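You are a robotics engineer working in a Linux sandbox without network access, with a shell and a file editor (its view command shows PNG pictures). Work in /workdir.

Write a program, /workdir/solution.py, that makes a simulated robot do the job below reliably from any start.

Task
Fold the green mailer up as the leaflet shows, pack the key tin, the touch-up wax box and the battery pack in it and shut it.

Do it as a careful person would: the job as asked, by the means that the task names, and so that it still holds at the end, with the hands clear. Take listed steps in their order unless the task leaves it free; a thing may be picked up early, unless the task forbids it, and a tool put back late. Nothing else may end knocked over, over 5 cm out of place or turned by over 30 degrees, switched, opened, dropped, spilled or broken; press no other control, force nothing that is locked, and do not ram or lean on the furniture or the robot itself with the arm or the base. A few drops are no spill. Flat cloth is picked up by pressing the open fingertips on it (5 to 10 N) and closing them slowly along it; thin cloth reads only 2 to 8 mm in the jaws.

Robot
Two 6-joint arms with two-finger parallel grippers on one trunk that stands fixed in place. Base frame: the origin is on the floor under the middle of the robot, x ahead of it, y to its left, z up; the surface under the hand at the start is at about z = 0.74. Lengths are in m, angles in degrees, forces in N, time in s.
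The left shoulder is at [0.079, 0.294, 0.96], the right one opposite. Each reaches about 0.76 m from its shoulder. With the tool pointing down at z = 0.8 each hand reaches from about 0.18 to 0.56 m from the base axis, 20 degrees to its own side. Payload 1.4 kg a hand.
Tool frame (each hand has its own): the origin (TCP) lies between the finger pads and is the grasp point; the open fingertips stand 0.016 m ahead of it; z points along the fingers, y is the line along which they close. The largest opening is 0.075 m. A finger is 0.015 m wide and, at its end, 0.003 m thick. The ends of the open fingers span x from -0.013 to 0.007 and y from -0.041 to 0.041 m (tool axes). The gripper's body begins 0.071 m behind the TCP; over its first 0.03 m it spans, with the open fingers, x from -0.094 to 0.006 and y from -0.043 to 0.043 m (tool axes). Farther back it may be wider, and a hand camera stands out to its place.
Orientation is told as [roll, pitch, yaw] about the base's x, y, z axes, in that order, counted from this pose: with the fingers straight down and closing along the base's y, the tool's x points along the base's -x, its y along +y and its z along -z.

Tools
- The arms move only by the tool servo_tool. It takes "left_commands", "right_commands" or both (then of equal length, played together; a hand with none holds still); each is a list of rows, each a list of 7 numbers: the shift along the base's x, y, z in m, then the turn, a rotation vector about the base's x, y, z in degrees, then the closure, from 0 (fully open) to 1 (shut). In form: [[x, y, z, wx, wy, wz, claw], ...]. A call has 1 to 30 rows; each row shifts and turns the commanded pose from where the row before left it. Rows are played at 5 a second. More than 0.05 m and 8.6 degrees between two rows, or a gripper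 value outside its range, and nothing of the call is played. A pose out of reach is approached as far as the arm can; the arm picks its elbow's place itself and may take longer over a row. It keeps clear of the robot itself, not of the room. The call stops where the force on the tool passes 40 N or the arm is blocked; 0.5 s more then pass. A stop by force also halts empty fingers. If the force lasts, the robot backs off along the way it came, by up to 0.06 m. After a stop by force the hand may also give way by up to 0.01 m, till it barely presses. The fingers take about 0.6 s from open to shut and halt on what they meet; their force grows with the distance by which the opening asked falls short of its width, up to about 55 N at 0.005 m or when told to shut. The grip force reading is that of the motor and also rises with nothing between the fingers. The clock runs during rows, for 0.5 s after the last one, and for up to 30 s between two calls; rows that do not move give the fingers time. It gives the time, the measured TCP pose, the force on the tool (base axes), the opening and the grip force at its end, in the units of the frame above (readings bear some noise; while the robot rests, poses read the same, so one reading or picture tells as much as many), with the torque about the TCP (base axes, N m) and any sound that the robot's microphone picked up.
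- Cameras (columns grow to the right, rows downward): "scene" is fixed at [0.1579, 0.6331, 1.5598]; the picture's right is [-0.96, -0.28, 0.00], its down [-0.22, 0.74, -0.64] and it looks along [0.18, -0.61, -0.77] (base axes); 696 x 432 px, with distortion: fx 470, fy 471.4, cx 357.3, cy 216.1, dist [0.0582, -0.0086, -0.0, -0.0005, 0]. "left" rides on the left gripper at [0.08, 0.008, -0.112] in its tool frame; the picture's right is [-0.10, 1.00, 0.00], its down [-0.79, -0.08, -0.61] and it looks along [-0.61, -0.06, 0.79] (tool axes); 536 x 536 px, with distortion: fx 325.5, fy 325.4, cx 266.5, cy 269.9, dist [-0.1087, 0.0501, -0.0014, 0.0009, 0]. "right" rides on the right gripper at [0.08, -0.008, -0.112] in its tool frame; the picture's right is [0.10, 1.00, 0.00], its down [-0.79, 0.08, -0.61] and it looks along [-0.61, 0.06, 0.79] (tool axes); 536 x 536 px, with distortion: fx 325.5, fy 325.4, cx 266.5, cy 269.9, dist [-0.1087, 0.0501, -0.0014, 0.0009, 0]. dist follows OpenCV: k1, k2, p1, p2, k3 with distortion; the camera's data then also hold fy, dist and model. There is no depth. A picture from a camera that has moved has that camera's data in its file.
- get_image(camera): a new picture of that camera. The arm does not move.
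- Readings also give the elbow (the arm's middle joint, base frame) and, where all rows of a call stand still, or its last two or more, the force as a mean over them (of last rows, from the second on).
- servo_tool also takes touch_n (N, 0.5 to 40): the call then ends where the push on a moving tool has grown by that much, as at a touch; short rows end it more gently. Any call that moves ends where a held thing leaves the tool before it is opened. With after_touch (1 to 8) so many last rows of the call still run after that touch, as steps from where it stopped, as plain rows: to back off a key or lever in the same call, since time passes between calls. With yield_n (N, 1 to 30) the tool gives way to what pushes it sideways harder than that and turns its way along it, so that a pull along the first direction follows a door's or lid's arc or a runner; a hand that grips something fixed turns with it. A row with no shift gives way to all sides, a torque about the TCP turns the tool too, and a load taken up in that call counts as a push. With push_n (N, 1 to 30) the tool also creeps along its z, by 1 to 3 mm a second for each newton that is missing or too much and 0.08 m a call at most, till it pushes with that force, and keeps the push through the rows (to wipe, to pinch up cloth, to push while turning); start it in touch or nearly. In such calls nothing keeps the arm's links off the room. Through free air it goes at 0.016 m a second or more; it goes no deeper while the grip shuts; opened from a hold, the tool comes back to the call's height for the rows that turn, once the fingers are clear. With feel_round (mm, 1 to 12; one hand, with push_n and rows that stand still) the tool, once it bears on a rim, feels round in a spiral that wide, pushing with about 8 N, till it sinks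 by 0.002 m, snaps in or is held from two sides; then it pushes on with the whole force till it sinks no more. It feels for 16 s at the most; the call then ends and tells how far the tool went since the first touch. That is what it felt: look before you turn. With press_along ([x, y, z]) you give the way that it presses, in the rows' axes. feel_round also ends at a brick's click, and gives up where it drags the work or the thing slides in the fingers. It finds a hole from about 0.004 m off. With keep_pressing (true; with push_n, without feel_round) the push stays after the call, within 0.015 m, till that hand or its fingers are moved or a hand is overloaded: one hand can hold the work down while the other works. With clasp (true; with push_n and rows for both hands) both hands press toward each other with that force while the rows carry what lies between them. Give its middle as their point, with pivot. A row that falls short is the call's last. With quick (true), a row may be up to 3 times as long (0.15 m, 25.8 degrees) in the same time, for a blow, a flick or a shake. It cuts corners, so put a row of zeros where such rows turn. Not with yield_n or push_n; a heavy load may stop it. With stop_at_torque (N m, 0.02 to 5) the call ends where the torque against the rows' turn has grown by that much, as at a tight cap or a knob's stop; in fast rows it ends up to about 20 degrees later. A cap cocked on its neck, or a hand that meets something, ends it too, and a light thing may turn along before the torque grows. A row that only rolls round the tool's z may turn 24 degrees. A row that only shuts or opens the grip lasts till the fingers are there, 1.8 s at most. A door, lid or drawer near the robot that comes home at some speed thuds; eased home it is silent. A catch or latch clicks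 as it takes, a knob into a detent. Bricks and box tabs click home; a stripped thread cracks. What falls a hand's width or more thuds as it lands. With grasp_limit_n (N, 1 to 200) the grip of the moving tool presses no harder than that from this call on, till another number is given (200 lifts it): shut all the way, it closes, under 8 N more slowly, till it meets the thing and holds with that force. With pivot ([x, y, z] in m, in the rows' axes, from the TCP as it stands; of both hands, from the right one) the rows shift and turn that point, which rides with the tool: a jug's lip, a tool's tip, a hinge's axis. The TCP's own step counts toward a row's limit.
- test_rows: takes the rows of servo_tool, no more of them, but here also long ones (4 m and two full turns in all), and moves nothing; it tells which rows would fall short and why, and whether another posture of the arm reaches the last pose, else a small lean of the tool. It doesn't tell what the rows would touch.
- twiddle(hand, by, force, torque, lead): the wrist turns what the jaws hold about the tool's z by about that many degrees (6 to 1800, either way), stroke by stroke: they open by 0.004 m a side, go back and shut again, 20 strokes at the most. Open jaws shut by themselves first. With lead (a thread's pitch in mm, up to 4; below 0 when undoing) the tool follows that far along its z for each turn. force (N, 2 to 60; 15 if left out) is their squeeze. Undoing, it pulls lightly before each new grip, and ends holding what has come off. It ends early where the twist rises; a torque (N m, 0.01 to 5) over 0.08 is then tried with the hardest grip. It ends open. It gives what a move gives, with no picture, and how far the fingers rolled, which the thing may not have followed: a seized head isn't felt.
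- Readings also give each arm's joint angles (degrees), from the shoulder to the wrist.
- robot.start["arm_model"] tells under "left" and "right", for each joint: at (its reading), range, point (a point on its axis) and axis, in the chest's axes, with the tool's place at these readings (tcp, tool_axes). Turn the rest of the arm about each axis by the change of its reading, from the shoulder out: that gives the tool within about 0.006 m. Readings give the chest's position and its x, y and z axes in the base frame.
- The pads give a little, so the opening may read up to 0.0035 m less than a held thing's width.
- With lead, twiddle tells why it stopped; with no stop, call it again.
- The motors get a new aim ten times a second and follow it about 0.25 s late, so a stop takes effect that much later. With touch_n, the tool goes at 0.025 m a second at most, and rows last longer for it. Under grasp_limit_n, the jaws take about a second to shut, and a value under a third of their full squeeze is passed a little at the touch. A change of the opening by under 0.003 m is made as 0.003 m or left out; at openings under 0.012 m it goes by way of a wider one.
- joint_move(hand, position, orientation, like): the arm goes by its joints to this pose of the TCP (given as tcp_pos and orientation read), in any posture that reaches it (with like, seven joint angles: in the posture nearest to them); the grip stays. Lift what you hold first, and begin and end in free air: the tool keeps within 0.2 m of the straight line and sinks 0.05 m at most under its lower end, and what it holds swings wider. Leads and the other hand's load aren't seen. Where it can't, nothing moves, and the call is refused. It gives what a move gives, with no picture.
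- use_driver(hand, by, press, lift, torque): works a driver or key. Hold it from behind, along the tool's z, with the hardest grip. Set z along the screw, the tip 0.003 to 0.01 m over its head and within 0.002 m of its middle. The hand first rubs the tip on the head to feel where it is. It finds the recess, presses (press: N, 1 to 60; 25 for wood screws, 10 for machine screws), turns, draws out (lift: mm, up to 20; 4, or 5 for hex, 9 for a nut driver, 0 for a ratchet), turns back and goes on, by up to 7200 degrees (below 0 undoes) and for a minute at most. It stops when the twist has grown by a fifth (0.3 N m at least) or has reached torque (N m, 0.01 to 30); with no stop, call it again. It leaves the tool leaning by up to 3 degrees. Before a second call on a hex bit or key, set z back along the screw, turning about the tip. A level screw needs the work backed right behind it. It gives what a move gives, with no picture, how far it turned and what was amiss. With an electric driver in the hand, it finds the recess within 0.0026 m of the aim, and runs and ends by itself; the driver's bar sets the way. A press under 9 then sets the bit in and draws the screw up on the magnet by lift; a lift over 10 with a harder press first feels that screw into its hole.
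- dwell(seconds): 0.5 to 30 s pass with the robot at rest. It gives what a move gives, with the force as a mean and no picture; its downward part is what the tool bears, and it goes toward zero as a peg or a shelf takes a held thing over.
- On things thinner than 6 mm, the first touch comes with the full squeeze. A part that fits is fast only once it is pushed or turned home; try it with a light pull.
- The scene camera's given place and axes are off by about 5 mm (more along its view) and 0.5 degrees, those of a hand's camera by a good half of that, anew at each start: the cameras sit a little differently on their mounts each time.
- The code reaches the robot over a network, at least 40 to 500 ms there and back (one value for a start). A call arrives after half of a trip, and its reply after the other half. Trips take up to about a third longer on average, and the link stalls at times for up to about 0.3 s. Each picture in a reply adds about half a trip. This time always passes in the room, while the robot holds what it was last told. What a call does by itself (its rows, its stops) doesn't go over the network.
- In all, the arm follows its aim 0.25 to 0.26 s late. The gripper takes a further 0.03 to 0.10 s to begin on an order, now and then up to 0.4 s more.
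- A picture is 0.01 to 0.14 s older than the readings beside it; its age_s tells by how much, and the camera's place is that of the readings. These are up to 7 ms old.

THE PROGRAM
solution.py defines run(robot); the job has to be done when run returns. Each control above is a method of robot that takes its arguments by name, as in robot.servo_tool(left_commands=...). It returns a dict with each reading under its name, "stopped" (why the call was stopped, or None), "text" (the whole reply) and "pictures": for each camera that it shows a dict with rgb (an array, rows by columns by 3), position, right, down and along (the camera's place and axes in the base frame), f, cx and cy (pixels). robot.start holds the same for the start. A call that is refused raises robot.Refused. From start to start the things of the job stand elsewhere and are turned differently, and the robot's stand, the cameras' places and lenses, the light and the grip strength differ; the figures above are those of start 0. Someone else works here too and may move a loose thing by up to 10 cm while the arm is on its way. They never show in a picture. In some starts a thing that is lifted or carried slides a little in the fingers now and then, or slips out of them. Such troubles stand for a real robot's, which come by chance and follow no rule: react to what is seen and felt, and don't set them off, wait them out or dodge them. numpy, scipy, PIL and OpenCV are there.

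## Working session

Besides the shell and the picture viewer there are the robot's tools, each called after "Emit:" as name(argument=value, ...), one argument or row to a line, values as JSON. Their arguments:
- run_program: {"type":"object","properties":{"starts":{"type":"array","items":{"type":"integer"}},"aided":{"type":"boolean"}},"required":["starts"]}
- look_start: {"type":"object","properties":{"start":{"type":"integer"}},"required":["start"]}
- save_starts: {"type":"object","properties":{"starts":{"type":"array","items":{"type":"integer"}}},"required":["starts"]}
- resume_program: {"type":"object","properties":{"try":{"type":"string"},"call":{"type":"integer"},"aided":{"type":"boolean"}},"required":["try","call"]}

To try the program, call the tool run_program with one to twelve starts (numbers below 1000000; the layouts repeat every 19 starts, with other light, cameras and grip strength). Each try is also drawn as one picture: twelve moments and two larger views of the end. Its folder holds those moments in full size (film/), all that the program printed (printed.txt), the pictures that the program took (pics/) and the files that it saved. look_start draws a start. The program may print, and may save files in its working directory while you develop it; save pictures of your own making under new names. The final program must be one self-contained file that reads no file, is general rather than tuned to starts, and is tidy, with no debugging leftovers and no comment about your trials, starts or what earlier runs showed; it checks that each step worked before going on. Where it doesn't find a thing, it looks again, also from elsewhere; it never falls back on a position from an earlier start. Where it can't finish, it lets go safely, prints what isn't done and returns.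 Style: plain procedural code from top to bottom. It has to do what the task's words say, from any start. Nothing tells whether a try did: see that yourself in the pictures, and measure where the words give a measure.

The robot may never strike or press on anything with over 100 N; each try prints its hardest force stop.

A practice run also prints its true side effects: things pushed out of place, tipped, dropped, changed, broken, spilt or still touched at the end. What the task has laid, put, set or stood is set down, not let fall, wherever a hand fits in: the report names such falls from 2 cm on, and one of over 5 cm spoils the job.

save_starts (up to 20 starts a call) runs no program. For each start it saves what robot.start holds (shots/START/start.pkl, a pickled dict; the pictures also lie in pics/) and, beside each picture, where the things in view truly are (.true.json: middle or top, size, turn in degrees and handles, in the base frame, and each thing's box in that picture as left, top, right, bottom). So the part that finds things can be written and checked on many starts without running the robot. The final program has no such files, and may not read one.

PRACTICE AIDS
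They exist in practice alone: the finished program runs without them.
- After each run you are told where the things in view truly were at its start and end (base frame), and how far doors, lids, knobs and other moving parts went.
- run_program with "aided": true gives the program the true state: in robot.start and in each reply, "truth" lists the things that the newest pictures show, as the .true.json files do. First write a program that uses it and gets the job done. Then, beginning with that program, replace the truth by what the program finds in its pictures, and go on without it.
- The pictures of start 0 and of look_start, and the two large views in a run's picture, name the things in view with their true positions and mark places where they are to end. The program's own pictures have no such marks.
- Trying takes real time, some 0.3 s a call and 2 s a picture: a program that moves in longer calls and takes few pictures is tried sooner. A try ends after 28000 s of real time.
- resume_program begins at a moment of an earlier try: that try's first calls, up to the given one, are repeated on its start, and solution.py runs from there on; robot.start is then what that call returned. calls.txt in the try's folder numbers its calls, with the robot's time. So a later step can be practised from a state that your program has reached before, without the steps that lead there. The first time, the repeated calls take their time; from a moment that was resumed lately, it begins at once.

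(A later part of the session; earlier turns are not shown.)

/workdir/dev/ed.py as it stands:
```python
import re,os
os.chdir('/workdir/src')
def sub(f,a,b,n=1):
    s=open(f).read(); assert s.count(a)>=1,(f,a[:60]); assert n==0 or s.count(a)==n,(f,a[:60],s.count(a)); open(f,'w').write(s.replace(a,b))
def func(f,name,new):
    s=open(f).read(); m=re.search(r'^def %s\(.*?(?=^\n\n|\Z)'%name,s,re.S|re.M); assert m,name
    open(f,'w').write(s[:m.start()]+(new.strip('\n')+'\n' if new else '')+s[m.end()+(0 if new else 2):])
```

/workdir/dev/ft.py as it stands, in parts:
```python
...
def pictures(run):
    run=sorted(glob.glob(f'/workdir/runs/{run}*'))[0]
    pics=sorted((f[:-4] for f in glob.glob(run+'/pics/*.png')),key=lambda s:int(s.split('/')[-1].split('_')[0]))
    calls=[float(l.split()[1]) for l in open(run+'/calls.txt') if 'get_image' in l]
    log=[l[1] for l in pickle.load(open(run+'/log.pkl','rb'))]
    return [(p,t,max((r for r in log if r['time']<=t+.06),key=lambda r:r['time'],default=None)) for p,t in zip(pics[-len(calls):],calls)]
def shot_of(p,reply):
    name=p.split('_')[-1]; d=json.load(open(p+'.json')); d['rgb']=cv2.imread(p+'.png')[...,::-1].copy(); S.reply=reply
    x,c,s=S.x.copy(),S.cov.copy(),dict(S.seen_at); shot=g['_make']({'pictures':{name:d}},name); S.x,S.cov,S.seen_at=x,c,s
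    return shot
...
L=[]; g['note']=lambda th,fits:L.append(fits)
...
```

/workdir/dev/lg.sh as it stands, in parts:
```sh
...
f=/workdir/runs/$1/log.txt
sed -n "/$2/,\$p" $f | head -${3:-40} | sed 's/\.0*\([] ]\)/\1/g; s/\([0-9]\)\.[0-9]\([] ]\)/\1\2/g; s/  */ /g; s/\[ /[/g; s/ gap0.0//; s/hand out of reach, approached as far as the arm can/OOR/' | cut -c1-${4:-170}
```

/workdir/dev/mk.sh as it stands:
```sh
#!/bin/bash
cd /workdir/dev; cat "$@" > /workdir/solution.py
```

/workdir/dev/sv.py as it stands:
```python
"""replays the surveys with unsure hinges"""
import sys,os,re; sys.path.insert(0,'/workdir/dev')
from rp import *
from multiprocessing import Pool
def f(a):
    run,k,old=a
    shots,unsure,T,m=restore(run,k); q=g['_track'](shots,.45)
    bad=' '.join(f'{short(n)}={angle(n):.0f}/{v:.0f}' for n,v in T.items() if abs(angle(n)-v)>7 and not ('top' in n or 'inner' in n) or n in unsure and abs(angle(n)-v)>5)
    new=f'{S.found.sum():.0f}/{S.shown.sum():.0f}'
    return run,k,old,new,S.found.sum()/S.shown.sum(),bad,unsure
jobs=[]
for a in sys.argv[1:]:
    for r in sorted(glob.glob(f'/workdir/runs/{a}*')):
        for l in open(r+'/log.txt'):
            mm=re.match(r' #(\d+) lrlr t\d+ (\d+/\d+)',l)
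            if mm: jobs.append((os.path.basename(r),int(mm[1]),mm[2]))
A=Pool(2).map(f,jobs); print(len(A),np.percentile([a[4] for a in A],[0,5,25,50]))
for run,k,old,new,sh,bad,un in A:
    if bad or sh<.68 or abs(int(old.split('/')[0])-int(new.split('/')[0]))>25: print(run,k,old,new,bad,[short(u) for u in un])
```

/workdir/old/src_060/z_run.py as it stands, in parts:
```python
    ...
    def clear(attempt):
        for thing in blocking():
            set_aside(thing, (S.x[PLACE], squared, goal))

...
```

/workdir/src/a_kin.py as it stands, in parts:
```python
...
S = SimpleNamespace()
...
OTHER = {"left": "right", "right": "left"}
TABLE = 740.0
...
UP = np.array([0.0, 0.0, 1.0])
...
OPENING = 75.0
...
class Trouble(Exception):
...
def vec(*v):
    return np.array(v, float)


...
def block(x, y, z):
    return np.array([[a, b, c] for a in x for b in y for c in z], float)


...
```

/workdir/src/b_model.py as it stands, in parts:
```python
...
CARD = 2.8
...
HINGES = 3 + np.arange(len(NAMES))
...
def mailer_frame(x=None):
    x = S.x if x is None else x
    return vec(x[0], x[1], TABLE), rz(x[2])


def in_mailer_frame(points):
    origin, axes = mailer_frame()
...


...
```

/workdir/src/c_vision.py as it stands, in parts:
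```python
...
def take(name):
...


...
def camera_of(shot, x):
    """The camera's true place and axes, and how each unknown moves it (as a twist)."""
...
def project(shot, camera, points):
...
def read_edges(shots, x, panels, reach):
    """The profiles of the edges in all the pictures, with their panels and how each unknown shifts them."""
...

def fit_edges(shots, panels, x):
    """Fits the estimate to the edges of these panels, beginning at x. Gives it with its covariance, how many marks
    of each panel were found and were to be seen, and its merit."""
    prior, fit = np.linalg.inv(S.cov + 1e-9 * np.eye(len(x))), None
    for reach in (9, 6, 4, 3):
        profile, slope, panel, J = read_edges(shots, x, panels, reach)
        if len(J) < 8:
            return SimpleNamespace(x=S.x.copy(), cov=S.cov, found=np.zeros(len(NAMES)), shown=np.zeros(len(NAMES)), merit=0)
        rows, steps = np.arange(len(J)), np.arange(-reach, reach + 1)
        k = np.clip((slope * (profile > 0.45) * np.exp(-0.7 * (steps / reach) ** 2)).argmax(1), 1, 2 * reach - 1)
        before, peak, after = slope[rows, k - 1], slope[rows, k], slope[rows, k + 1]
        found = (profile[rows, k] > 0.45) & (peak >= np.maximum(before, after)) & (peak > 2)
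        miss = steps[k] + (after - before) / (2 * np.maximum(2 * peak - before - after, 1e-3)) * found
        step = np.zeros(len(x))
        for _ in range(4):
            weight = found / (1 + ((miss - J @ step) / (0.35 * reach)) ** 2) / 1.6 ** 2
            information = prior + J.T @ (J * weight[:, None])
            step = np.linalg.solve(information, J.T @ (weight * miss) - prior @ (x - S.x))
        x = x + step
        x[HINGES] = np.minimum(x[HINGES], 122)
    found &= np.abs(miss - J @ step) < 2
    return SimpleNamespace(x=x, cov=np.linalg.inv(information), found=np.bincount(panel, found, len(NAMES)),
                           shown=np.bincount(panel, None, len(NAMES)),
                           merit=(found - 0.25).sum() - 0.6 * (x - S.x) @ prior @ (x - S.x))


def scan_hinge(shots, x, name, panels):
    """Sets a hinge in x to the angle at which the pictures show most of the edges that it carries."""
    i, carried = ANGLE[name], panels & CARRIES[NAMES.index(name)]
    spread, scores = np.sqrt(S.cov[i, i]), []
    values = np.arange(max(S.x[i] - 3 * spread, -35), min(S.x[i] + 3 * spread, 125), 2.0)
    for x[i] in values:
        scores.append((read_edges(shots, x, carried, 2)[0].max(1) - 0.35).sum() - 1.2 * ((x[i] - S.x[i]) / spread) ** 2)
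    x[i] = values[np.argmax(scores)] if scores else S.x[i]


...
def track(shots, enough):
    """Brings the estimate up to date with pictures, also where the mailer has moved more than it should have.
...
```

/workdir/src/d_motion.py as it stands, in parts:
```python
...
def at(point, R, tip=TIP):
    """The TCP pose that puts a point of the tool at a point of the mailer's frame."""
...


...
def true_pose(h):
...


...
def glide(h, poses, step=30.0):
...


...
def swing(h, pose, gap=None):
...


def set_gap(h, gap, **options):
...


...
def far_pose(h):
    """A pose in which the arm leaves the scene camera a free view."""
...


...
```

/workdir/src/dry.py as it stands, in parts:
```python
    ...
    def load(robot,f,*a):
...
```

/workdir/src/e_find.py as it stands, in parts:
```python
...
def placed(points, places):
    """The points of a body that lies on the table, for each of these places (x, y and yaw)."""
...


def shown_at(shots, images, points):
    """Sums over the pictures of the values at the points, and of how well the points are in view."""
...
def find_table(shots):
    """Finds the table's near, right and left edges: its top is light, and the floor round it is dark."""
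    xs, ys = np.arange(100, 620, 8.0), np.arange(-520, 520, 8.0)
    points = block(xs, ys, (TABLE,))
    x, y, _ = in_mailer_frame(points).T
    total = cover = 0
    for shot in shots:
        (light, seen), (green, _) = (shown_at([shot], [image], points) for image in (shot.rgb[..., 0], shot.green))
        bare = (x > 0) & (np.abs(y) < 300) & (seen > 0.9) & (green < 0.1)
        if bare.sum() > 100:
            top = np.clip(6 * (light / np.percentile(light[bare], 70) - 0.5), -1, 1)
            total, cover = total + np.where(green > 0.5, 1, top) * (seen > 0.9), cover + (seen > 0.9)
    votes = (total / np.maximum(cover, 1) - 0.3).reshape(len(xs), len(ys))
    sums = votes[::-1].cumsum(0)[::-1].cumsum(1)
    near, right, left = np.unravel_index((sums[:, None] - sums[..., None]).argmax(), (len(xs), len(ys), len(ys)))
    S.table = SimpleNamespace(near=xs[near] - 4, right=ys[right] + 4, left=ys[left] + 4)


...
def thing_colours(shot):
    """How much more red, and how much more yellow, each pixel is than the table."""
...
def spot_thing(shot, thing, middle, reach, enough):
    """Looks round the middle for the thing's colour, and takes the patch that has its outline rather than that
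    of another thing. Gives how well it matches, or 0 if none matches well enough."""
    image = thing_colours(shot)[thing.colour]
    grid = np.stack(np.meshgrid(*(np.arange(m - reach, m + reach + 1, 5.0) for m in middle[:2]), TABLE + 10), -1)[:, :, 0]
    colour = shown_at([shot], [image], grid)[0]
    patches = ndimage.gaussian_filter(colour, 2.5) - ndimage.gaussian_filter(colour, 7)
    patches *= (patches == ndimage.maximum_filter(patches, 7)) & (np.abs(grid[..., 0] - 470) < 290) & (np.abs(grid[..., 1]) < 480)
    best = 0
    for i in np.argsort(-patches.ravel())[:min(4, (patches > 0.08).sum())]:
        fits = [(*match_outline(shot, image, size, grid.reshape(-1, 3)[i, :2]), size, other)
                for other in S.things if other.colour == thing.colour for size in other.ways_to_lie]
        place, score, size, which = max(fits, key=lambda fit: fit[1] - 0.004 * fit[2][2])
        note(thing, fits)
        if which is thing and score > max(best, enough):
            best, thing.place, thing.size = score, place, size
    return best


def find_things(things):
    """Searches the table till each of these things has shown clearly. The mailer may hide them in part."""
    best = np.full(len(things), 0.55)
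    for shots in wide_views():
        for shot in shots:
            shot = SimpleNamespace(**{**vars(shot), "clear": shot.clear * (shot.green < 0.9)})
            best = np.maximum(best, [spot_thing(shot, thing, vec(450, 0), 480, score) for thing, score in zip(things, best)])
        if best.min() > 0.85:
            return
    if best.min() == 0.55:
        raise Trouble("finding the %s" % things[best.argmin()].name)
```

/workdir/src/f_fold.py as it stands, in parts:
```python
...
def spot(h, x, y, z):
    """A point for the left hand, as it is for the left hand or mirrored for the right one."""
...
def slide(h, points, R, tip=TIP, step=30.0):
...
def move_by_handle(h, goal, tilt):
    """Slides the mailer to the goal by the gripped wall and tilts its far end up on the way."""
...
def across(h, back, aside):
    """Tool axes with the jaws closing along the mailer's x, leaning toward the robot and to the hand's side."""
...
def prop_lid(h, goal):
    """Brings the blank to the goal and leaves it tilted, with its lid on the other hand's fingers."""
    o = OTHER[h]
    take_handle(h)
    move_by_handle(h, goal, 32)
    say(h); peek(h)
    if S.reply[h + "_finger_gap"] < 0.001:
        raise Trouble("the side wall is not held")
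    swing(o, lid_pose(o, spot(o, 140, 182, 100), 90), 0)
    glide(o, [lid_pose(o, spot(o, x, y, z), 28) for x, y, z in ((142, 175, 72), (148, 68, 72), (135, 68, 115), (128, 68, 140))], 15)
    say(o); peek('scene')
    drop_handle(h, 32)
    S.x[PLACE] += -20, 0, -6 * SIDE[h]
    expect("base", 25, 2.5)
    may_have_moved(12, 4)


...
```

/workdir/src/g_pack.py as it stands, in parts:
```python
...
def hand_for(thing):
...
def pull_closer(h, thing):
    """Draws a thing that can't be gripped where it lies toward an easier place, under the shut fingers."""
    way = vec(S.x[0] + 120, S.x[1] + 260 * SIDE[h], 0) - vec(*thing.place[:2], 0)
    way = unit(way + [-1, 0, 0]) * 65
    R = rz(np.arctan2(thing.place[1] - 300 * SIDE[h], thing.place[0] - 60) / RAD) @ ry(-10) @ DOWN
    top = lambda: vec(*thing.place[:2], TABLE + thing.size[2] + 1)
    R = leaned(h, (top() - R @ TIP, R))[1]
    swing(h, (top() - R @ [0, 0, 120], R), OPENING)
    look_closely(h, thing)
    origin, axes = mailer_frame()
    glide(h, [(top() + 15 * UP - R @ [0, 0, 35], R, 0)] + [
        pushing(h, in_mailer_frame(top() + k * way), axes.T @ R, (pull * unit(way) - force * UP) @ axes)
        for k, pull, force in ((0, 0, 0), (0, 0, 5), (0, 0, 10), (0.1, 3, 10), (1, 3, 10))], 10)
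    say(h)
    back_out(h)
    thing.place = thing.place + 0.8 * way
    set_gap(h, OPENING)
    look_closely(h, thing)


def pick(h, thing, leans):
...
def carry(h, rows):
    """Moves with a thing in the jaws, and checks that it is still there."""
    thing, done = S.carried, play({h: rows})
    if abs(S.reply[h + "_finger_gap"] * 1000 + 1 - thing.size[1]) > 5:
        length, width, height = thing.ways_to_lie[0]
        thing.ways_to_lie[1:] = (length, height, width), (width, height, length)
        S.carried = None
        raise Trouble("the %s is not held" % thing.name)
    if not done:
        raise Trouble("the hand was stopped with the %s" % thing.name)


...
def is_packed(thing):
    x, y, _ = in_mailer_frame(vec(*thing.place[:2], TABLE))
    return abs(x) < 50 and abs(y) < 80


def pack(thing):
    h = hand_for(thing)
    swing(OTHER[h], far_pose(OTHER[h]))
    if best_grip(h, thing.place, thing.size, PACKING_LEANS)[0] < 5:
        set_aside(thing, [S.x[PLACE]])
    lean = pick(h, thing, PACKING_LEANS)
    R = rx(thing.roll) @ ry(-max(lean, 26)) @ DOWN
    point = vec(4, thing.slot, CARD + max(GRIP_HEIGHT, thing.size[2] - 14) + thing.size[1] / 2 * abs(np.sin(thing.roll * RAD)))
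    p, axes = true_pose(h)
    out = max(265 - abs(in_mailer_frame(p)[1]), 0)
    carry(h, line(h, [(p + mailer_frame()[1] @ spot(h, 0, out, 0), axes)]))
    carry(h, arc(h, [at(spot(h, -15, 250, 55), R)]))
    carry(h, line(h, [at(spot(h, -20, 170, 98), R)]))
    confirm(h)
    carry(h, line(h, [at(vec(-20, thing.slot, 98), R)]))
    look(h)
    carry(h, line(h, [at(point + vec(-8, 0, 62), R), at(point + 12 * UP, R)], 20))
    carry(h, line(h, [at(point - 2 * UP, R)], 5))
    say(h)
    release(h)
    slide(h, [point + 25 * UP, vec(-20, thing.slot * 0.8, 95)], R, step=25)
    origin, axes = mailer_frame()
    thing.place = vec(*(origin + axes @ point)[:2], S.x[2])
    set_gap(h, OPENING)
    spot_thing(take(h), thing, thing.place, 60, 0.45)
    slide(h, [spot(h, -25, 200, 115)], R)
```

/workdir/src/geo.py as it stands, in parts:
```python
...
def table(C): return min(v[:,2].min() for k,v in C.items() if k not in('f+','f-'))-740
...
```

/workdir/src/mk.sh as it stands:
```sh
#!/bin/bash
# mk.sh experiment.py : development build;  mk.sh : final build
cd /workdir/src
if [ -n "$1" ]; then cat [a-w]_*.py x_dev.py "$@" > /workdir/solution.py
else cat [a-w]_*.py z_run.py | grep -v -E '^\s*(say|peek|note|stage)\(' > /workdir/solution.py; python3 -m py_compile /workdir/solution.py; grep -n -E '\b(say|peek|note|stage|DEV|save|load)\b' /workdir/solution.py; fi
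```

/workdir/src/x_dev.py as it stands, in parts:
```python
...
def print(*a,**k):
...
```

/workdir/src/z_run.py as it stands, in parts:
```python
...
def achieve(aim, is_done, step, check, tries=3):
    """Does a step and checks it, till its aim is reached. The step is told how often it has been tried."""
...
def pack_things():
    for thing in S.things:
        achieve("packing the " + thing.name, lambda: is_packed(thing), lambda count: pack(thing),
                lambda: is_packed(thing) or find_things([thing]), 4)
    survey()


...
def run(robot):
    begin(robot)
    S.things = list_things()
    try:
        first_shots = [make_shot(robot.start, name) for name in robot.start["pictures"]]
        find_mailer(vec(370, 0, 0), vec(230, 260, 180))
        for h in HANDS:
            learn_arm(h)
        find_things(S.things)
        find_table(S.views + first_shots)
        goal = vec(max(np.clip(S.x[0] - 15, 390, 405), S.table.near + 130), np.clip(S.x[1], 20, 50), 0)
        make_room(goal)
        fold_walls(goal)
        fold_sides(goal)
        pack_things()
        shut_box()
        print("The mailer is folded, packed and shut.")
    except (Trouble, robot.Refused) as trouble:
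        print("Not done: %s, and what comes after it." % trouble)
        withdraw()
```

```bash
cd /workdir; python3 - <<'E'
import sys; sys.path.insert(0,'/workdir/dev')
from ed import *
sub('c_vision.py','''def fit_edges(shots, panels, x):''','''def surprise(x):
    """How many edge marks it takes to believe hinge angles that are far from the expected ones."""
    return np.minimum((x - S.x)[HINGES] ** 2 / 80, 12).sum()


def fit_edges(shots, panels, x):''')
sub('c_vision.py','merit=(found - 0.25).sum() - 0.6 * (x - S.x) @ prior @ (x - S.x))','merit=(found - 0.25).sum() - 0.6 * (x - S.x) @ prior @ (x - S.x) - surprise(x))')
sub('c_vision.py','''        scores.append((read_edges(shots, x, carried, 2)[0].max(1) - 0.35).sum() - 1.2 * ((x[i] - S.x[i]) / spread) ** 2)''',
'''        edges = read_edges(shots, x, carried, 2)[0].max(1)
        scores.append((edges - 0.35).sum() - 1.2 * ((x[i] - S.x[i]) / spread) ** 2 - surprise(x))''')
sub('e_find.py','''        if which is thing and score > max(best, enough):''','''        taken = any(other is not thing and is_packed(other) and np.linalg.norm(other.place[:2] - place[:2]) < 35
                    for other in S.things if other.colour == thing.colour)
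        if which is thing and not taken and score > max(best, enough):''')
sub('g_pack.py','''    x, y, _ = in_mailer_frame(vec(*thing.place[:2], TABLE))
    return abs(x) < 50 and abs(y) < 80
''','''    return thing.place is not None and (np.abs(in_mailer_frame(vec(*thing.place[:2], TABLE))) < [50, 80, 1]).all()
''')
sub('g_pack.py','''    set_gap(h, OPENING)
    spot_thing(take(h), thing, thing.place, 60, 0.45)
    slide(h, [spot(h, -25, 200, 115)], R)
''','''    glide(h, [(*at(spot(h, -25, 200, 115), R), OPENING)])


def check_packed(thing):
    """Looks down into the box for a thing, and searches the table if it isn't there."""
    h = hand_for(thing)
    swing(OTHER[h], far_pose(OTHER[h]))
    swing(h, at(spot(h, -8, -10, 140), across(h, 6, 10)), OPENING)
    shot = take(h)
    track([shot], 0.33)
    if not spot_thing(shot, thing, S.x[:2], 90, 0.55):
        find_things([thing])
''')
sub('z_run.py','''        achieve("packing the " + thing.name, lambda: is_packed(thing), lambda count: pack(thing),
                lambda: is_packed(thing) or find_things([thing]), 4)''','''        achieve("packing the " + thing.name, lambda: is_packed(thing), lambda count: pack(thing), lambda: check_packed(thing), 4)''')
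sub('f_fold.py','move_by_handle(h, goal, 32)','move_by_handle(h, goal, 39)')
sub('z_run.py','max(np.clip(S.x[0] - 15, 390, 405), S.table.near + 130)','np.clip(max(min(S.x[0] - 15, 405), S.table.near + 142), 390, 420)')
E
src/mk.sh z_run.py; cat src/dry.py src/dall.sh src/dry_hooks.py
```

```text
"""kinematic dry run of solution.py with clearance log.  dry.py START [-c] [-v]"""
import sys,pickle,json,os,runpy,io,contextlib,traceback,numpy as np
from scipy.spatial import cKDTree,ConvexHull
from scipy.spatial.transform import Rotation
LOW={}
def main(n,coll,verbose):
    os.makedirs('/tmp/dry',exist_ok=True); os.chdir('/tmp/dry')
    g=runpy.run_path('/workdir/solution.py')['run'].__globals__; S=g['S']; H=g['HANDS']; g['DEV'].pics=False; g['DEV'].dry=True
    st=pickle.load(open(f'/workdir/shots/{n}/start.pkl','rb')); T={}
    for c in ['scene','left','right']:
        for t in json.load(open(f'/workdir/shots/{n}/pics/000_{c}.true.json'))['things']: T[t['name']]=t
    g['DEV'].T=T; m=T['green mailer']; log={}; snaps={}
    def bx(x,y,z,d=9):
        G=np.stack(np.meshgrid(*[np.linspace(a,b,max(2,int(abs(b-a)/d)+1)) for a,b in (x,y,z)],indexing='ij'),-1)
        k=np.ones(G.shape[:3],bool); k[1:-1,1:-1,1:-1]=False; return G[k]
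    def local(h,gap):
        out={}
        for s,nm in((1,'f+'),(-1,'f-')):
            P=[]
            for z in np.r_[np.arange(16,-20,-3.),np.arange(-20,-72,-5.)]:
                x0=np.interp(-z,[-16,40,66],[-6,-50,-94]); t=np.interp(-z,[-16,0,45,66],[2.5,6,22,22])
                for x in np.linspace(x0,6,max(3,int((6-x0)/7))): P+=[(x,s*gap/2,z),(x,s*(gap/2+t*np.interp(x,[-94,-20],[.5,1])),z)]
            out[nm]=np.array(P)
        a=np.radians(np.arange(0,360,20)); s=g['SIDE'][h]
        out['body']=np.vstack([bx((-94,6),(-45,45),(-101,-71))]+[np.c_[-44+31*np.cos(a),31*np.sin(a),a*0+z] for z in range(-105,-200,-12)])
        out['cam']=np.vstack([bx((76,102),(-13+8*s,13+8*s),(-134,-108)),bx((-14,80),(-6,6),(-130,-118))])
        return out
    cache={}
    def cloud(h,p,R,gap):
        k=(h,round(gap/2)); cache.setdefault(k,None)
        if cache[k] is None: cache[k]=local(h,2*k[1])
        C={a:b@R.T+p for a,b in cache[k].items()}; q=g['arm_angles'](h,p,R)[0]; _,_,P,ax=g['arm_chain'](h,q); w=p-R@[44,0,166.3]; tb=g['tube']
        C['wrist']=np.vstack([tb(w-30*g['SIDE'][h]*ax[4],w+90*g['SIDE'][h]*ax[4],30),tb(w,P[3],34)]); C['fore']=np.vstack([tb(P[3],(P[2]+P[3])/2,38),tb(P[2],(P[2]+P[3])/2,40)]); return C
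    def pd(P,V):
        E=np.roll(V,-1,0)-V; d=P[:,None,:2]-V
        t=np.clip((d*E).sum(-1)/(E*E).sum(-1),0,1); e=np.linalg.norm(d-t[...,None]*E,axis=-1).min(1)
        z=np.abs(P[:,2])-1.4
        return np.where(g['inside'](P[:,:2],V),z,np.hypot(e,np.maximum(z,0)))
    def where():
        fs=[f for f in traceback.extract_stack() if f.filename.endswith('solution.py') and f.name not in('f','play','_play','move','push','travel','glide','swing','set_gap','run','<dictcomp>','slide','hop','press','hold')] or [f for f in traceback.extract_stack() if f.name=='run']
        return '>'.join(f.name for f in fs[:-1][-1:])+'>'+fs[-1].name+'['+fs[-1].line[:34]+']'
    class F:
        start=dict(st,truth=list(T.values())); t=0; calls=0; Refused=KeyboardInterrupt
        pose={h:g['read_pose'](st,h) for h in H}; gap={h:75. for h in H}
        def rep(s):
            r={k:v for k,v in st.items() if k!='pictures'}; r['time']=round(s.t,1); s.calls+=1; r['stopped']=None; r['text']=''
            for h in H:
                p,R=s.pose[h]; low=min((p+R@[x,y*s.gap[h]/2,16])[2] for x in(-6,6) for y in(-1,1))
                r[h+'_tcp_pos']=list((p+[0,0,max(0,741.5-low)])/1000); r[h+'_orientation']=list(Rotation.from_matrix(R@g['DOWN']).as_euler('xyz',degrees=True)); r[h+'_finger_gap']=max(s.gap[h],2.5,S.carried.size[1] if getattr(S,'carried',0) else 0)/1000; r[h+'_contact_force']=[0,0,20*(low<747.5)]
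            return r
        def servo_tool(s,**k):
            rows={h:np.array(k[h+'_commands']) for h in H if h+'_commands' in k}; tag=where(); L=log.setdefault(tag,{})
            for i in range(len(next(iter(rows.values())))):
                s.t+=.2
                for h,a in rows.items():
                    assert len(a)<=30 and np.linalg.norm(a[i,:3])<.05 and np.linalg.norm(a[i,3:6])<8.6
                    p,R=s.pose[h]; s.pose[h]=p+a[i,:3]*1000,g['turn'](a[i,3:6])@R; s.gap[h]=75*(1-a[i,6])
                    sp=g['arm_angles'](h,*s.pose[h])[1]
                    if sp<4: L[h[0]+' range']=min(L.get(h[0]+' range',99),sp)
                if not coll: continue
                C={h:cloud(h,*s.pose[h],s.gap[h]) for h in H}; x=S.x.copy()
                for h in rows:
                    P=np.vstack(list(C[h].values())); P=P[P[:,2]<740+34]-[x[0],x[1],740]
                    if len(P): LOW.setdefault(tag,[]).append(P)
                for h in H:
                    near=[(np.linalg.norm(p-s.pose[h][0]),k) for k,(hh,p,a) in enumerate(g['DEV'].marks) if hh==h]
                    if near and min(near)[0]<10 and any(w in tag for w in('sweep','fold_front','fold_ears','press_ear','wrap','shut','lower')):
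                        for nm,v in g['DEV'].marks[min(near)[1]][2].items(): x[g['ANGLE'][nm]]=v
                Fr=g['panel_frames'](x)
                def put(k,d,lim):
                    if d<lim:
                        if d<L.get(k,99)-.5: snaps[tag+' '+k]=(C,Fr)
                        L[k]=min(L.get(k,99),d)
                d,j=cKDTree(np.vstack(list(C['left'].values()))).query(np.vstack(list(C['right'].values())),distance_upper_bound=40); i2=d.argmin()
                if d[i2]<32:
                    nm=lambda h,i:np.repeat(list(C[h]),[len(v) for v in C[h].values()])[i]
                    put(f"l.{nm('left',j[i2])}~r.{nm('right',i2)}",d[i2],32)
                for h in rows:
                    for k2,P in C[h].items():
                        put(f'{h[0]}.{k2}/plate',np.hypot(np.maximum(P[:,0]-165,0),np.maximum(np.maximum(P[:,2]-845,800-P[:,2]),0)).min(),16)
                        if k2[0]!='f' or k2=='fore': put(f'{h[0]}.{k2}/table',P[:,2].min()-740,22)
                        if coll>1 or k2 not in('f+','f-'):
                            for nm,V in zip(g['NAMES'],g['OUTLINES']):
                                t,R=Fr[nm]; Q=(P-t)@R; Q=Q[np.abs(Q[:,2])<12]
                                if len(Q): put(f'{h[0]}.{k2}/{g["short"](nm)}',pd(Q,V).min(),8 if k2 not in('f+','f-') else 3)
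            s.t+=.7; return s.rep()
        def dwell(s,seconds): s.t+=seconds; return s.rep()
        def get_image(s,camera): return {'pictures':{camera:st['pictures'][camera]},'time':s.t}
    g['DEV'].quiet=True
    def track(shot,enough):
        if S.cov[g['ANGLE']['lid'],g['ANGLE']['lid']]>900: S.x[g['ANGLE']['lid']]=g['angle']('lid')
        if S.cov[g['ANGLE']['front'],g['ANGLE']['front']]>900 and g['angle']('front')>60: S.x[:3]+=eval(os.environ.get('OFF','-25,-10,-12'))
        S.cov=np.eye(62)*.1
        S.found=np.full(17,50); S.shown=np.full(17,55); return .9
    g['track']=track; g['match_mailer']=lambda *a:(np.array([m['centre'][0]*1000,m['centre'][1]*1000,m['yaw']+90]),1); g['find_fingertips']=lambda s:True; g['peek']=lambda *a,**k:None
    def spot_thing(shots,thing,*a):
        if thing.place is None: t=T[thing.name]; thing.place=np.array([t['centre'][0]*1000,t['centre'][1]*1000,t['yaw']])
        else: thing.place=thing.place.copy()
        return 1.
    g['spot_thing']=spot_thing
    ld=g['load']
    def load(robot,f,*a):
        ld(robot,f,*a); F.pose=dict(S.aim); F.gap=dict(S.gap); S.x[20:]=0; S.reply=robot.rep()
    g['load']=load
    if os.path.exists('/workdir/src/dry_hooks.py'): exec(open('/workdir/src/dry_hooks.py').read(),g)
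    f=F(); buf=io.StringIO()
    try:
        with contextlib.redirect_stdout(buf): g['run'](f)
        print(n,'dry ok',round(f.t),f.calls)
    except Exception as e:
        tb=traceback.extract_tb(e.__traceback__); print(n,repr(e),[(x.name,x.lineno) for x in tb if x.filename.endswith('solution.py')],tb[-1].line[:100])
    if verbose: print(buf.getvalue())
    else: print(''.join(l+'\n' for l in buf.getvalue().splitlines() if 'ot done' in l or ': ' in l or 'DRY' in l),end='')
    for tag,L in log.items():
        if L: print('  ',tag,' '.join(f'{k}:{v:.0f}' for k,v in L.items()))
    if '-l' in sys.argv:
        np.save('/tmp/low.npy',np.vstack([p for P in LOW.values() for p in P]))
        for tag,P in LOW.items():
            P=np.vstack(P); P=P[np.abs(P[:,1])>140]
            if len(P): print('LOW',tag,P.min(0).round(),P.max(0).round())
    want=[x[2:] for x in sys.argv if x.startswith('-p')]
    if want:
        import cv2,re; rows=[]
        for w in want:
            k=[k for k in snaps if re.search(w,k)][0]; C,Fr=snaps[k]; o,A=g['mailer_frame'](); views=[]
            for ax,c in (((1,0),(0,-10)),((0,2),(-10,140)),((1,2),(0,140))):
                im=np.full((330,480,3),255,np.uint8); sg=-1 if ax[0]==1 else 1
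                px=lambda P:np.rint(np.c_[240+sg*(((P-o)@A)[:,ax[0]]-c[0]),165-(((P-o)@A)[:,ax[1]]-c[1])]).astype(np.int32)
                for nm,V in zip(g['NAMES'],g['OUTLINES']): cv2.polylines(im,[px(Fr[nm][0]+V@Fr[nm][1][:,:2].T)],True,(0,150,0),1)
                for h in H:
                    for part,P in C[h].items():
                        for Q in ([P] if part not in('body','wrist') else [P[:-144],P[-144:]] if part=='body' else [P[:60],P[60:]]): cv2.polylines(im,[cv2.convexHull(px(Q))],True,(200,0,0) if h=='left' else (0,0,200),1)
                cv2.putText(im,k[-40:] if not views else 'XYZ'[ax[0]]+'XYZ'[ax[1]],(3,12),0,.45,(0,0,0)); views.append(im)
            rows.append(np.hstack(views))
        cv2.imwrite('/workdir/v/a.png',np.vstack(rows))
a=sys.argv[1:]
for n in (range(19) if a[0]=='all' else map(int,a[0].split(','))): main(n,2 if '-f' in a else '-c' in a,'-v' in a)
#!/bin/bash
( python3 dry.py 0,1,2,3,4,5,6,7,8,9 "$@" > /tmp/d1.txt 2>&1 & python3 dry.py 10,11,12,13,14,15,16,17,18 "$@" > /tmp/d2.txt 2>&1; wait )
cat /tmp/d1.txt /tmp/d2.txt | grep -v "^   " | cut -c1-200 | tr '\n' ';' | sed 's/;\([0-9][0-9]* \)/\n\1/g; s/DRY //g; s/\.//g; s/  */ /g; s/\[ /[/g; s/ dry ok//g; s/aside //g' | cut -c1-260; echo
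import sys as _sys
DEV.marks=[]
def pushing(h,point,R,force,tip=TIP):
    p=at(point,R,tip); L=_sys._getframe(1).f_locals; L2=_sys._getframe(2).f_locals; fn=_sys._getframe(1).f_code.co_qualname.split('.')[0]
    ang={'sweep_lid':lambda:{'back':L['a']},'fold_front':lambda:{'front':L['a']},'fold_ears':lambda:{L2['ear']:L['e']}}.get(fn)
    if 'angles' in L and isinstance(L['angles'],dict): DEV.marks.append((h,p[0],dict(L['angles'])))
    elif ang and np.linalg.norm(force)>0: DEV.marks.append((h,p[0],ang()))
    return p

if os.environ.get('SOFT'):
    def aim_for(h,pose):
        sp=arm_angles(h,*pose)[1]
        if sp<4:
            import traceback; k='>'.join(f.name for f in traceback.extract_stack() if f.filename.endswith('solution.py') and f.name not in('run','line','arc','glide','swing','slide'))+' '+h[0]
            DEV.reach[k]=min(DEV.reach.get(k,9),round(sp))
        return arm_pose(h,arm_angles(h,*pose)[0])
    DEV.reach={}
    import atexit; atexit.register(lambda:print('   REACH',DEV.reach))

_sa,_pc,_sb=set_aside,pull_closer,slide_blank
def set_aside(t,*a):
    p=t.place.copy(); _sa(t,*a); print('DRY aside',t.name[:3],p.round(),t.place.round())
def pull_closer(h,t):
    p=t.place.copy(); _pc(h,t); print('DRY pull',t.name[:3],p.round(),t.place.round())
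_ft=find_table
def find_table(shots): _ft(shots[-3:])
_say=say
def squeeze(h,force): set_gap(h,0); S.reply[h+'_finger_gap']=.009; S.clicks=2*(force<20 and 0)
_push=push
def push(h,poses,step):
    r=_push(h,poses,step)
    if _sys._getframe(1).f_code.co_name=='palm' and _sys._getframe(1).f_locals['force']>30: S.clicks=2
    return r

_pl=press_lid
def press_lid(h): _pl(h); S.pressed_home=True
```

```bash
cd /workdir; sed -i 's/^jobs=\[\]/jobs=[]; ONLY=os.environ.get("ONLY")/; s/if mm: jobs/if mm and (not ONLY or re.search(ONLY,l)): jobs/' dev/sv.py; time ONLY='[LR]fe=(7|8|-?[0-9]/).*[LR]be=[0-9]{2}' python3 dev/sv.py 073_start11 073_start13 073_start14
```

```text
31 [0.71 0.73 0.77 0.79]
073_start118 56 640/853 602/812  ['Lfe', 'Lbe']
073_start133 51 639/795 668/815  ['Lfe', 'Lbe']
073_start133 75 571/777 604/848  ['lid', 'flap']
073_start133 77 509/703 507/695 lid=85/92 ['lid']
073_start142 82 491/691 483/661 lid=85/92 ['lid']
073_start147 38 806/1148 779/1078  ['Rfe', 'Rbe']
073_start147 42 830/1094 820/1094 Rbe=115/72 ['Lfe', 'Lbe']
073_start149 42 831/1062 834/1061 Rbe=121/72 ['Lfe', 'Lbe']
real	1m21.221s
user	2m20.570s
sys	0m0.912s
```

```bash
cd /workdir/src; ./dall.sh; python3 dry.py 13,15,16,0 -c | grep -E "^[0-9]|check_packed|move_by_handle|prop_lid|drop_handle|pack" | cut -c1-230
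```

```text
0 633 303;tou [475 -162 -1] [516 -162 0];bat [265 -217 80] [484 -226 0]
1 652 311;bat [559 -300 115] [556 -328 0];pull tou [633 -272 -86] [584 -255 -86];pull tou [584 -255 -86] [535 -238 -86];tou [633 -272 -86] [532 -240 0]
2 606 294;key [283 321 159] [356 358 0];bat [311 -276 158] [356 -306 0]
3 633 303;tou [478 -200 99] [516 -224 0];key [537 262 -125] [540 264 0]
4 631 303;key [389 256 -6] [492 296 0];bat [558 -108 126] [500 -288 0]
5 638 303;key [561 175 -81] [548 216 0];tou [254 -253 150] [484 -312 0]
6 598 285;key [649 240 -57] [548 238 0]
7 628 303;key [444 263 -27] [492 296 0];bat [281 -386 176] [356 -376 0]
8 635 303;key [437 300 98] [492 326 0];tou [473 -161 15] [524 -162 0]
9 610 286
10 633 303;key [493 276 50] [508 280 0];tou [393 -243 -107] [396 -312 0]
11 631 303;tou [592 -139 19] [548 -216 0];bat [508 -135 75] [508 -280 0]
12 631 303;key [425 297 59] [428 352 0];bat [340 -290 -138] [540 -272 0]
13 655 307;pull key [701 202 -72] [666 241 -72];pull key [666 241 -72] [631 279 -72];pull key [631 279 -72] [596 318 -72];key [701 202 -72] [548 334 0]
14 639 303;bat [332 -146 -42] [516 -202 0];tou [583 -169 126] [420 -178 0]
15 586 277
16 648 307;key [462 174 67] [508 216 0];pull tou [586 -296 82] [544 -265 82];tou [586 -296 82] [548 -264 0]
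17 624 295;bat [334 -269 -168] [484 -228 0]
18 632 303;tou [470 -107 175] [516 -138 0];bat [427 -229 -115] [428 -282 0];

13 dry ok 655 307
   start_back>prop_lid[glide(o, [lid_pose(o, spot(o, x, y] r.body/table:20
   pack>carry[thing, done = S.carried, play({h: ] l.body/flap:8 l.body/lid:5 l.wrist/flap:0 r.body/lid:5 r.wrist/flap:6
   pack>release[set_gap(h, S.carried.size[1] + 8)] l.body/lid:6 l.wrist/flap:1 r.body/lid:6 r.wrist/flap:7
   <lambda>>pack[slide(h, [point + 25 * UP, vec(-20] l.body/lid:4 l.wrist/flap:-0 r.body/lid:4 r.wrist/flap:5
15 dry ok 586 277
   start_back>prop_lid[glide(o, [lid_pose(o, spot(o, x, y] r.body/table:20
   pack>carry[thing, done = S.carried, play({h: ] l.body/flap:8 l.body/lid:5 l.wrist/flap:1 r.body/lid:5 r.wrist/flap:5
   pack>release[set_gap(h, S.carried.size[1] + 8)] l.body/lid:6 l.wrist/flap:2 r.body/lid:6 r.wrist/flap:5
   <lambda>>pack[slide(h, [point + 25 * UP, vec(-20] l.body/lid:4 l.wrist/flap:1 r.body/lid:4 r.wrist/flap:4
16 dry ok 648 307
   start_back>prop_lid[glide(o, [lid_pose(o, spot(o, x, y] r.body/table:20
   <lambda>>pack[swing(OTHER[h], far_pose(OTHER[h])] l.body/flap:2
   pack>carry[thing, done = S.carried, play({h: ] l.body/flap:6 l.body/lid:3 l.wrist/flap:-0 r.body/lid:5 r.wrist/flap:6
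   pack>release[set_gap(h, S.carried.size[1] + 8)] l.body/lid:3 l.wrist/flap:0 r.body/lid:6 r.wrist/flap:7
   <lambda>>pack[slide(h, [point + 25 * UP, vec(-20] l.body/lid:2 l.wrist/flap:-0 r.body/lid:4 r.wrist/flap:5
0 dry ok 633 303
   start_back>prop_lid[glide(o, [lid_pose(o, spot(o, x, y] r.body/table:20
   <lambda>>pack[swing(OTHER[h], far_pose(OTHER[h])] l.body/flap:3
   pack>pick[swing(h, (p + 80 * UP, R), OPENING] r.body/flap:2
   pack>carry[thing, done = S.carried, play({h: ] l.body/flap:8 l.body/lid:5 l.wrist/flap:1 r.body/lid:5
   pack>release[set_gap(h, S.carried.size[1] + 8)] l.body/lid:6 l.wrist/flap:2 r.body/lid:6
   <lambda>>pack[slide(h, [point + 25 * UP, vec(-20] l.body/lid:4 l.wrist/flap:1 r.body/lid:4 r.wrist/flap:8
   <lambda>>check_packed[swing(h, at(spot(h, -8, -10, 140),] l.body/flap:3
```

```bash
cd /workdir; python3 - <<'E'
import sys; sys.path.insert(0,'/workdir/dev')
from ed import *
s=open('/workdir/src/g_pack.py').read()
i=s.index("    glide(h, [(*at(spot(h, -25, 200, 115), R), OPENING)])")
s=s[:i]+'''    set_gap(h, OPENING)
    shot = take(h)
    slide(h, [spot(h, -25, 200, 115)], R)
    if not spot_thing(past_mailer(shot), thing, thing.place, 60, 0.55):
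        find_things([thing])
'''
open('/workdir/src/g_pack.py','w').write(s)
sub('z_run.py','''        achieve("packing the " + thing.name, lambda: is_packed(thing), lambda count: pack(thing), lambda: check_packed(thing), 4)''','''        achieve("packing the " + thing.name, lambda: is_packed(thing), lambda count: pack(thing),
                lambda: is_packed(thing) or find_things([thing]), 4)''')
sub('e_find.py','''def find_things(things):
    """Searches the table till each of these things has shown clearly. The mailer may hide them in part."""''','''def past_mailer(shot):
    """The picture without its green parts, where the mailer may hide a thing."""
    return SimpleNamespace(**{**vars(shot), "clear": shot.clear * (shot.green < 0.9)})


def find_things(things):
    """Searches the table till each of these things has shown clearly."""''')
sub('e_find.py','''        for shot in shots:
            shot = SimpleNamespace(**{**vars(shot), "clear": shot.clear * (shot.green < 0.9)})
            best =''','''        for shot in map(past_mailer, shots):
            best =''')
E
src/mk.sh z_run.py; cat > /tmp/r6.py <<'E'
import sys,os,re; sys.path.insert(0,'/workdir/dev')
from ft import *
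from multiprocessing import Pool
def f(run):
    d='/workdir/runs/'+run; out=run[-3:]
    O=[(pickle.load(open(f,'rb'))[3]['time'],int(f[-7:-4])) for f in sorted(glob.glob(d+'/o*.pkl'))]; P=pictures(run)
    for m in re.finditer(r'DONE packing the (.*) t ([\d.]+) call (\d+)',open(d+'/log.txt').read()):
        D=pickle.load(open(f'{d}/c{m[3]}.pkl','rb')); S.x,S.cov,S.seen_at,S.things=D['x'],D['cov'],D['seen_at'],D['things']
        th=[t for t in S.things if t.name==m[1]][0]; p,t,r=[p for p in P if p[1]<float(m[2])][-1]
        o,A=mailer_frame(); th.place=vec(*(o+A@[4,th.slot,0])[:2],S.x[2]); L.clear()
        sc=spot_thing(past_mailer(shot_of(p,r)),th,th.place,60,.3); out+=f' | {sc:.2f} {np.round(in_mailer_frame(vec(*th.place[:2],740))[:2]).astype(int)} {[round(float(a[1]),2) for a in L[0]] if L else 0}'.ljust(36)
    return out
print('\n'.join(Pool(2).map(f,[os.path.basename(r) for r in sorted(glob.glob('/workdir/runs/073*')+glob.glob('/workdir/runs/068*'))])))
E
python3 /tmp/r6.py
```

```text
115 | 1.00 [ 7 45] [1.0, 0.7]           | 0.56 [ 60 -44] [0.52, 0.56]       | 0.88 [ 9 -1] [0.88]              
116
118
120 | 1.00 [ 1 47] [1.0, 0.87, 0.94, 0.71] | 0.00 [  4 -46] [0.63, 0.62, 0.49, 0.62] | 0.87 [12 -1] [0.87]              
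121
122 | 1.00 [16 46] [1.0, 0.71]          | 0.00 [  4 -46] [0.57, 0.56]       | 1.00 [-15  -1] [0.85, 0.6, 1.0]  
124
125 | 1.00 [19 46] [1.0, 0.75]          | 0.00 [  4 -46] [0.79, 0.73]       | 1.00 [ 6 -3] [1.0]               
126 | 1.00 [ 5 48] [1.0, 0.69]          | 0.66 [  9 -49] [0.63, 0.66]       | 1.00 [ 7 -2] [1.0]               
129 | 1.00 [16 48] [1.0, 0.71]          | 0.59 [ 54 -40] [0.58, 0.59]       | 0.92 [13 -1] [0.92]              
131 | 1.00 [ 4 47] [1.0, 0.7]           | 0.00 [  4 -46] [0.71, 0.59]       | 0.91 [ 9 -1] [0.91]              
132
116 | 1.00 [ 4 48] [1.0, 0.71, 0.66, 0.6] | 0.00 [  4 -46] [0.58, 0.54, 0.57, 0.26] | 0.90 [11 -4] [0.9]               
118 | 1.00 [ 4 43] [1.0, 0.87, 1.0, 0.7] | 0.52 [ 30 -85] [0.52, 0.46, 0.36, 0.52] | 0.60 [21  0] [0.6]               
121 | 1.00 [17 49] [1.0, 0.71]          | 0.70 [ 39 -48] [0.69, 0.7]        | 0.85 [13 -3] [0.85]              
124 | 1.00 [17 47] [1.0, 0.89, 1.0, 0.7] | 0.54 [ 43 -42] [0.52, 0.56, 0.47, 0.54] | 0.92 [12 -1] [0.92]              
132 | 1.00 [ 5 48] [1.0, 0.74]          | 0.53 [ 61 -46] [0.53, 0.53]       | 0.92 [11 -6] [0.92]              
133 | 1.00 [ 7 47] [1.0, 0.74]          | 0.00 [  4 -46] 0                  | 0.84 [12 -2] [0.84]              
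136 | 1.00 [ 6 46] [1.0, 0.71]          | 0.69 [ 11 -50] [0.67, 0.69]       | 0.90 [13 -1] [0.9, 0.61, 1.0]    
138 | 1.00 [ 5 43] [1.0, 0.7]           | 0.52 [ 57 -51] [0.52, 0.52]       | 0.99 [ 6 -3] [0.99]              
142 | 0.95 [ 6 49] [0.95, 0.72]         | 0.67 [ 36 -53] [0.64, 0.67]       | 0.87 [11 -2] [0.87]              
146
147 | 0.89 [20 46] [0.89, 0.83]         | 0.00 [  4 -46] [0.79, 0.79]       | 0.94 [11  1] [0.94]              
149 | 1.00 [ 4 45] [1.0, 0.73]          | 0.00 [  4 -46] 0                  | 0.86 [12 -5] [0.86]              
```

```bash
cd /workdir; cat > /tmp/r7.py <<'E'
import sys,os,re; sys.path.insert(0,'/workdir/dev')
from ft import *
def f(run):
    d='/workdir/runs/'+run; P=pictures(run)
    m=re.search(r'DONE packing the (touch.*) t ([\d.]+) call (\d+)',open(d+'/log.txt').read())
    D=pickle.load(open(f'{d}/c{m[3]}.pkl','rb')); S.x,S.cov,S.seen_at,S.things=D['x'],D['cov'],D['seen_at'],D['things']
    p,t,r=[p for p in P if p[1]<float(m[2])][-1]; s=shot_of(p,r); c=thing_colours(s)['red']
    o,A=mailer_frame(); px=project(s,camera_of(s,S.x),o+A@[20,-48,19]).astype(int); print(run,s.rgb[px[1]-6:px[1]+6,px[0]-3:px[0]+3].reshape(-1,3).mean(0).round())
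    return np.vstack([(255*(np.clip(s.rgb,0,255)/255)**.7).astype(np.uint8)[::-1,::-1][170:,90:-90],(255*np.dstack([c,s.green*.5,0*c]))[::-1,::-1].astype(np.uint8)[170:,90:-90]])
cv2.imwrite('/workdir/v/a.png',np.hstack([f(r) for r in ('073_start116','073_start133','073_start132','073_start147')])[...,::-1])
E
python3 /tmp/r7.py
```

```text
073_start116 [27. 20. 14.]
073_start133 [24. 21. 15.]
073_start132 [29. 19. 13.]
073_start147 [37. 29. 23.]
```

View /workdir/v/a.png

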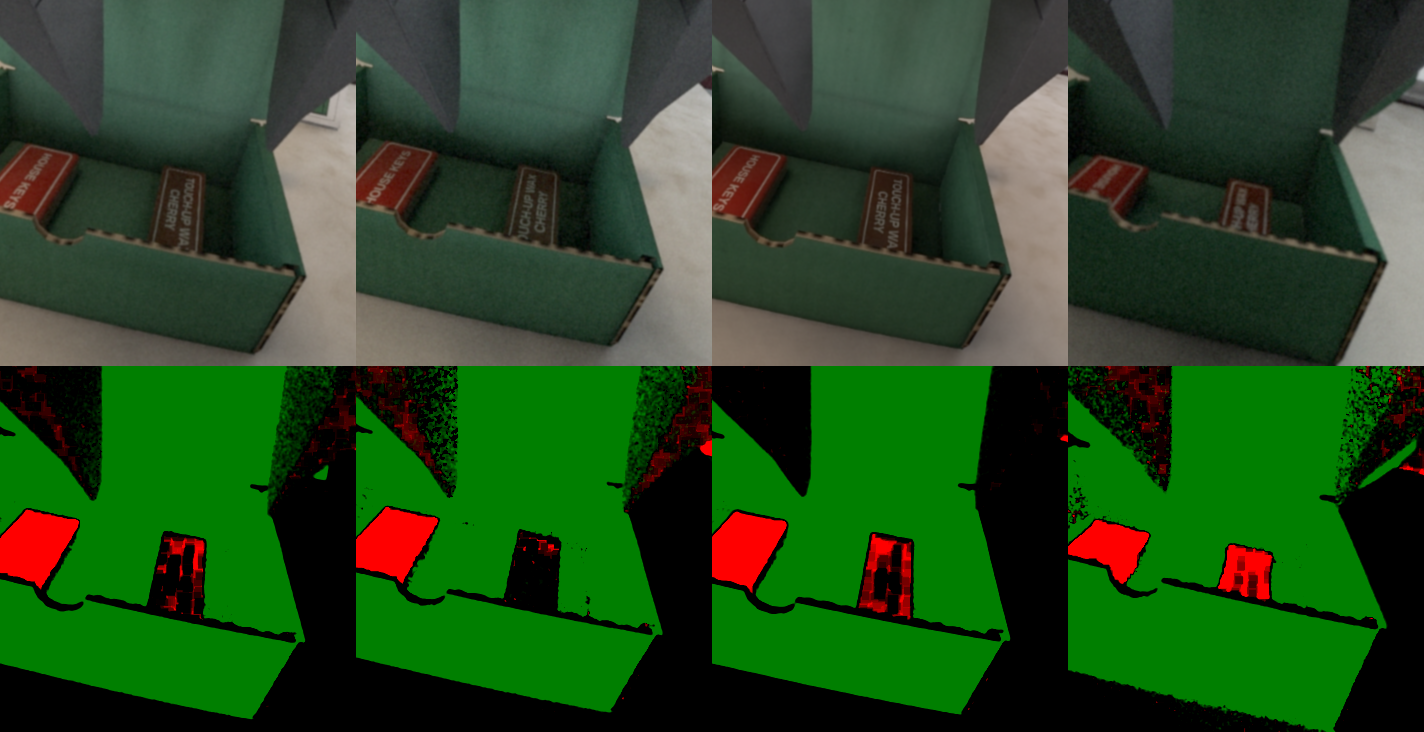

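```bash
cd /workdir; python3 - <<'E'
import sys; sys.path.insert(0,'/workdir/dev')
from ed import *
sub('g_pack.py','''    shot = take(h)
    slide(h, [spot(h, -25, 200, 115)], R)
    if not spot_thing(past_mailer(shot), thing, thing.place, 60, 0.55):
        find_things([thing])
''','''    shot = take(h)
    slide(h, [spot(h, -25, 200, 115)], R)
    if floor_shown(shot, thing) > 0.7:
        find_things([thing])
''')
sub('g_pack.py','''def pack(thing):''','''def floor_shown(shot, thing):
    """How much of the box's green floor shows where the thing should lie. The front wall hides its near half."""
    top = block(np.linspace(0.15, 0.4, 5), np.linspace(-0.3, 0.3, 5), (1,)) * thing.size + CARD * UP
    green, cover = shown_at([shot], [shot.green], placed(top, thing.place[None]))
    return green.sum() / max(cover.sum(), 1)


def pack(thing):''')
sub('e_find.py','''def past_mailer(shot):
    """The picture without its green parts, where the mailer may hide a thing."""
    return SimpleNamespace(**{**vars(shot), "clear": shot.clear * (shot.green < 0.9)})


def find_things(things):
    """Searches the table till each of these things has shown clearly."""''','''def find_things(things):
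    """Searches the table till each of these things has shown clearly. The mailer may hide them in part."""''')
sub('e_find.py','''        for shot in map(past_mailer, shots):
            best =''','''        for shot in shots:
            shot = SimpleNamespace(**{**vars(shot), "clear": shot.clear * (shot.green < 0.9)})
            best =''')
s=open('/tmp/r6.py').read()
i=s.index("        sc=spot_thing"); j=s.index("    return out")
s=s[:i]+'''        sh=shot_of(p,r); out+=f' | {floor_shown(sh,th):.2f}'
        if th.slot!=-2: th.place=vec(*(o+A@[4,-2,0])[:2],S.x[2]); out+=f' (empty {floor_shown(sh,S.things[2].__class__(**{**vars(S.things[2]),"place":th.place})):.2f})'
'''+s[j:]
open('/tmp/r6.py','w').write(s)
E
src/mk.sh z_run.py; python3 /tmp/r6.py | grep '|'
```

```text
115 | 0.00 (empty 1.00) | 0.00 (empty 1.00) | 0.00
120 | 0.00 (empty 1.00) | 0.00 (empty 1.00) | 0.00
122 | 0.00 (empty 1.00) | 0.00 (empty 1.00) | 0.00
125 | 0.00 (empty 1.00) | 0.00 (empty 1.00) | 0.00
126 | 0.00 (empty 1.00) | 0.00 (empty 1.00) | 0.00
129 | 0.00 (empty 1.00) | 0.00 (empty 1.00) | 0.00
131 | 0.00 (empty 1.00) | 0.00 (empty 1.00) | 0.00
116 | 0.00 (empty 1.00) | 0.00 (empty 1.00) | 0.00
118 | 0.00 (empty 1.00) | 0.00 (empty 1.00) | 0.00
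121 | 0.00 (empty 1.00) | 0.00 (empty 1.00) | 0.00
124 | 0.00 (empty 1.00) | 0.00 (empty 1.00) | 0.00
132 | 0.00 (empty 1.00) | 0.00 (empty 1.00) | 0.00
133 | 0.00 (empty 1.00) | 0.00 (empty 1.00) | 0.00
136 | 0.00 (empty 1.00) | 0.00 (empty 1.00) | 0.00
138 | 0.00 (empty 1.00) | 0.00 (empty 1.00) | 0.00
142 | 0.00 (empty 1.00) | 0.00 (empty 1.00) | 0.00
147 | 0.00 (empty 1.00) | 0.00 (empty 1.00) | 0.00
149 | 0.00 (empty 1.00) | 0.00 (empty 0.00) | 0.00
```

```bash
cd /workdir; python3 - <<'E'
import sys; sys.path.insert(0,'/workdir/dev')
from ed import *
sub('g_pack.py','''        S.carried = None
        raise Trouble("the %s is not held" % thing.name)''','''        thing.place[:2], S.carried = true_pose(h)[0][:2], None
        raise Trouble("the %s is not held" % thing.name)''')
import glob,re
for r in sorted(glob.glob('runs/073_*')):
    L=open(r+'/log.txt').read().splitlines(); 
    for i,l in enumerate(L):
        if l.startswith(' !!') and 'click' not in l.split('{')[-1] and r[-3:]!='146' or l.startswith(' !!') and 'force' in l:
            nxt=next((x for x in L[i:] if 'DONE' in x),'')
            print(r[-3:],re.sub(r'hand out of reach, approached as far as the arm can','OOR',l)[:170],'->',nxt[8:30])
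E
```

```text
(no output)
```

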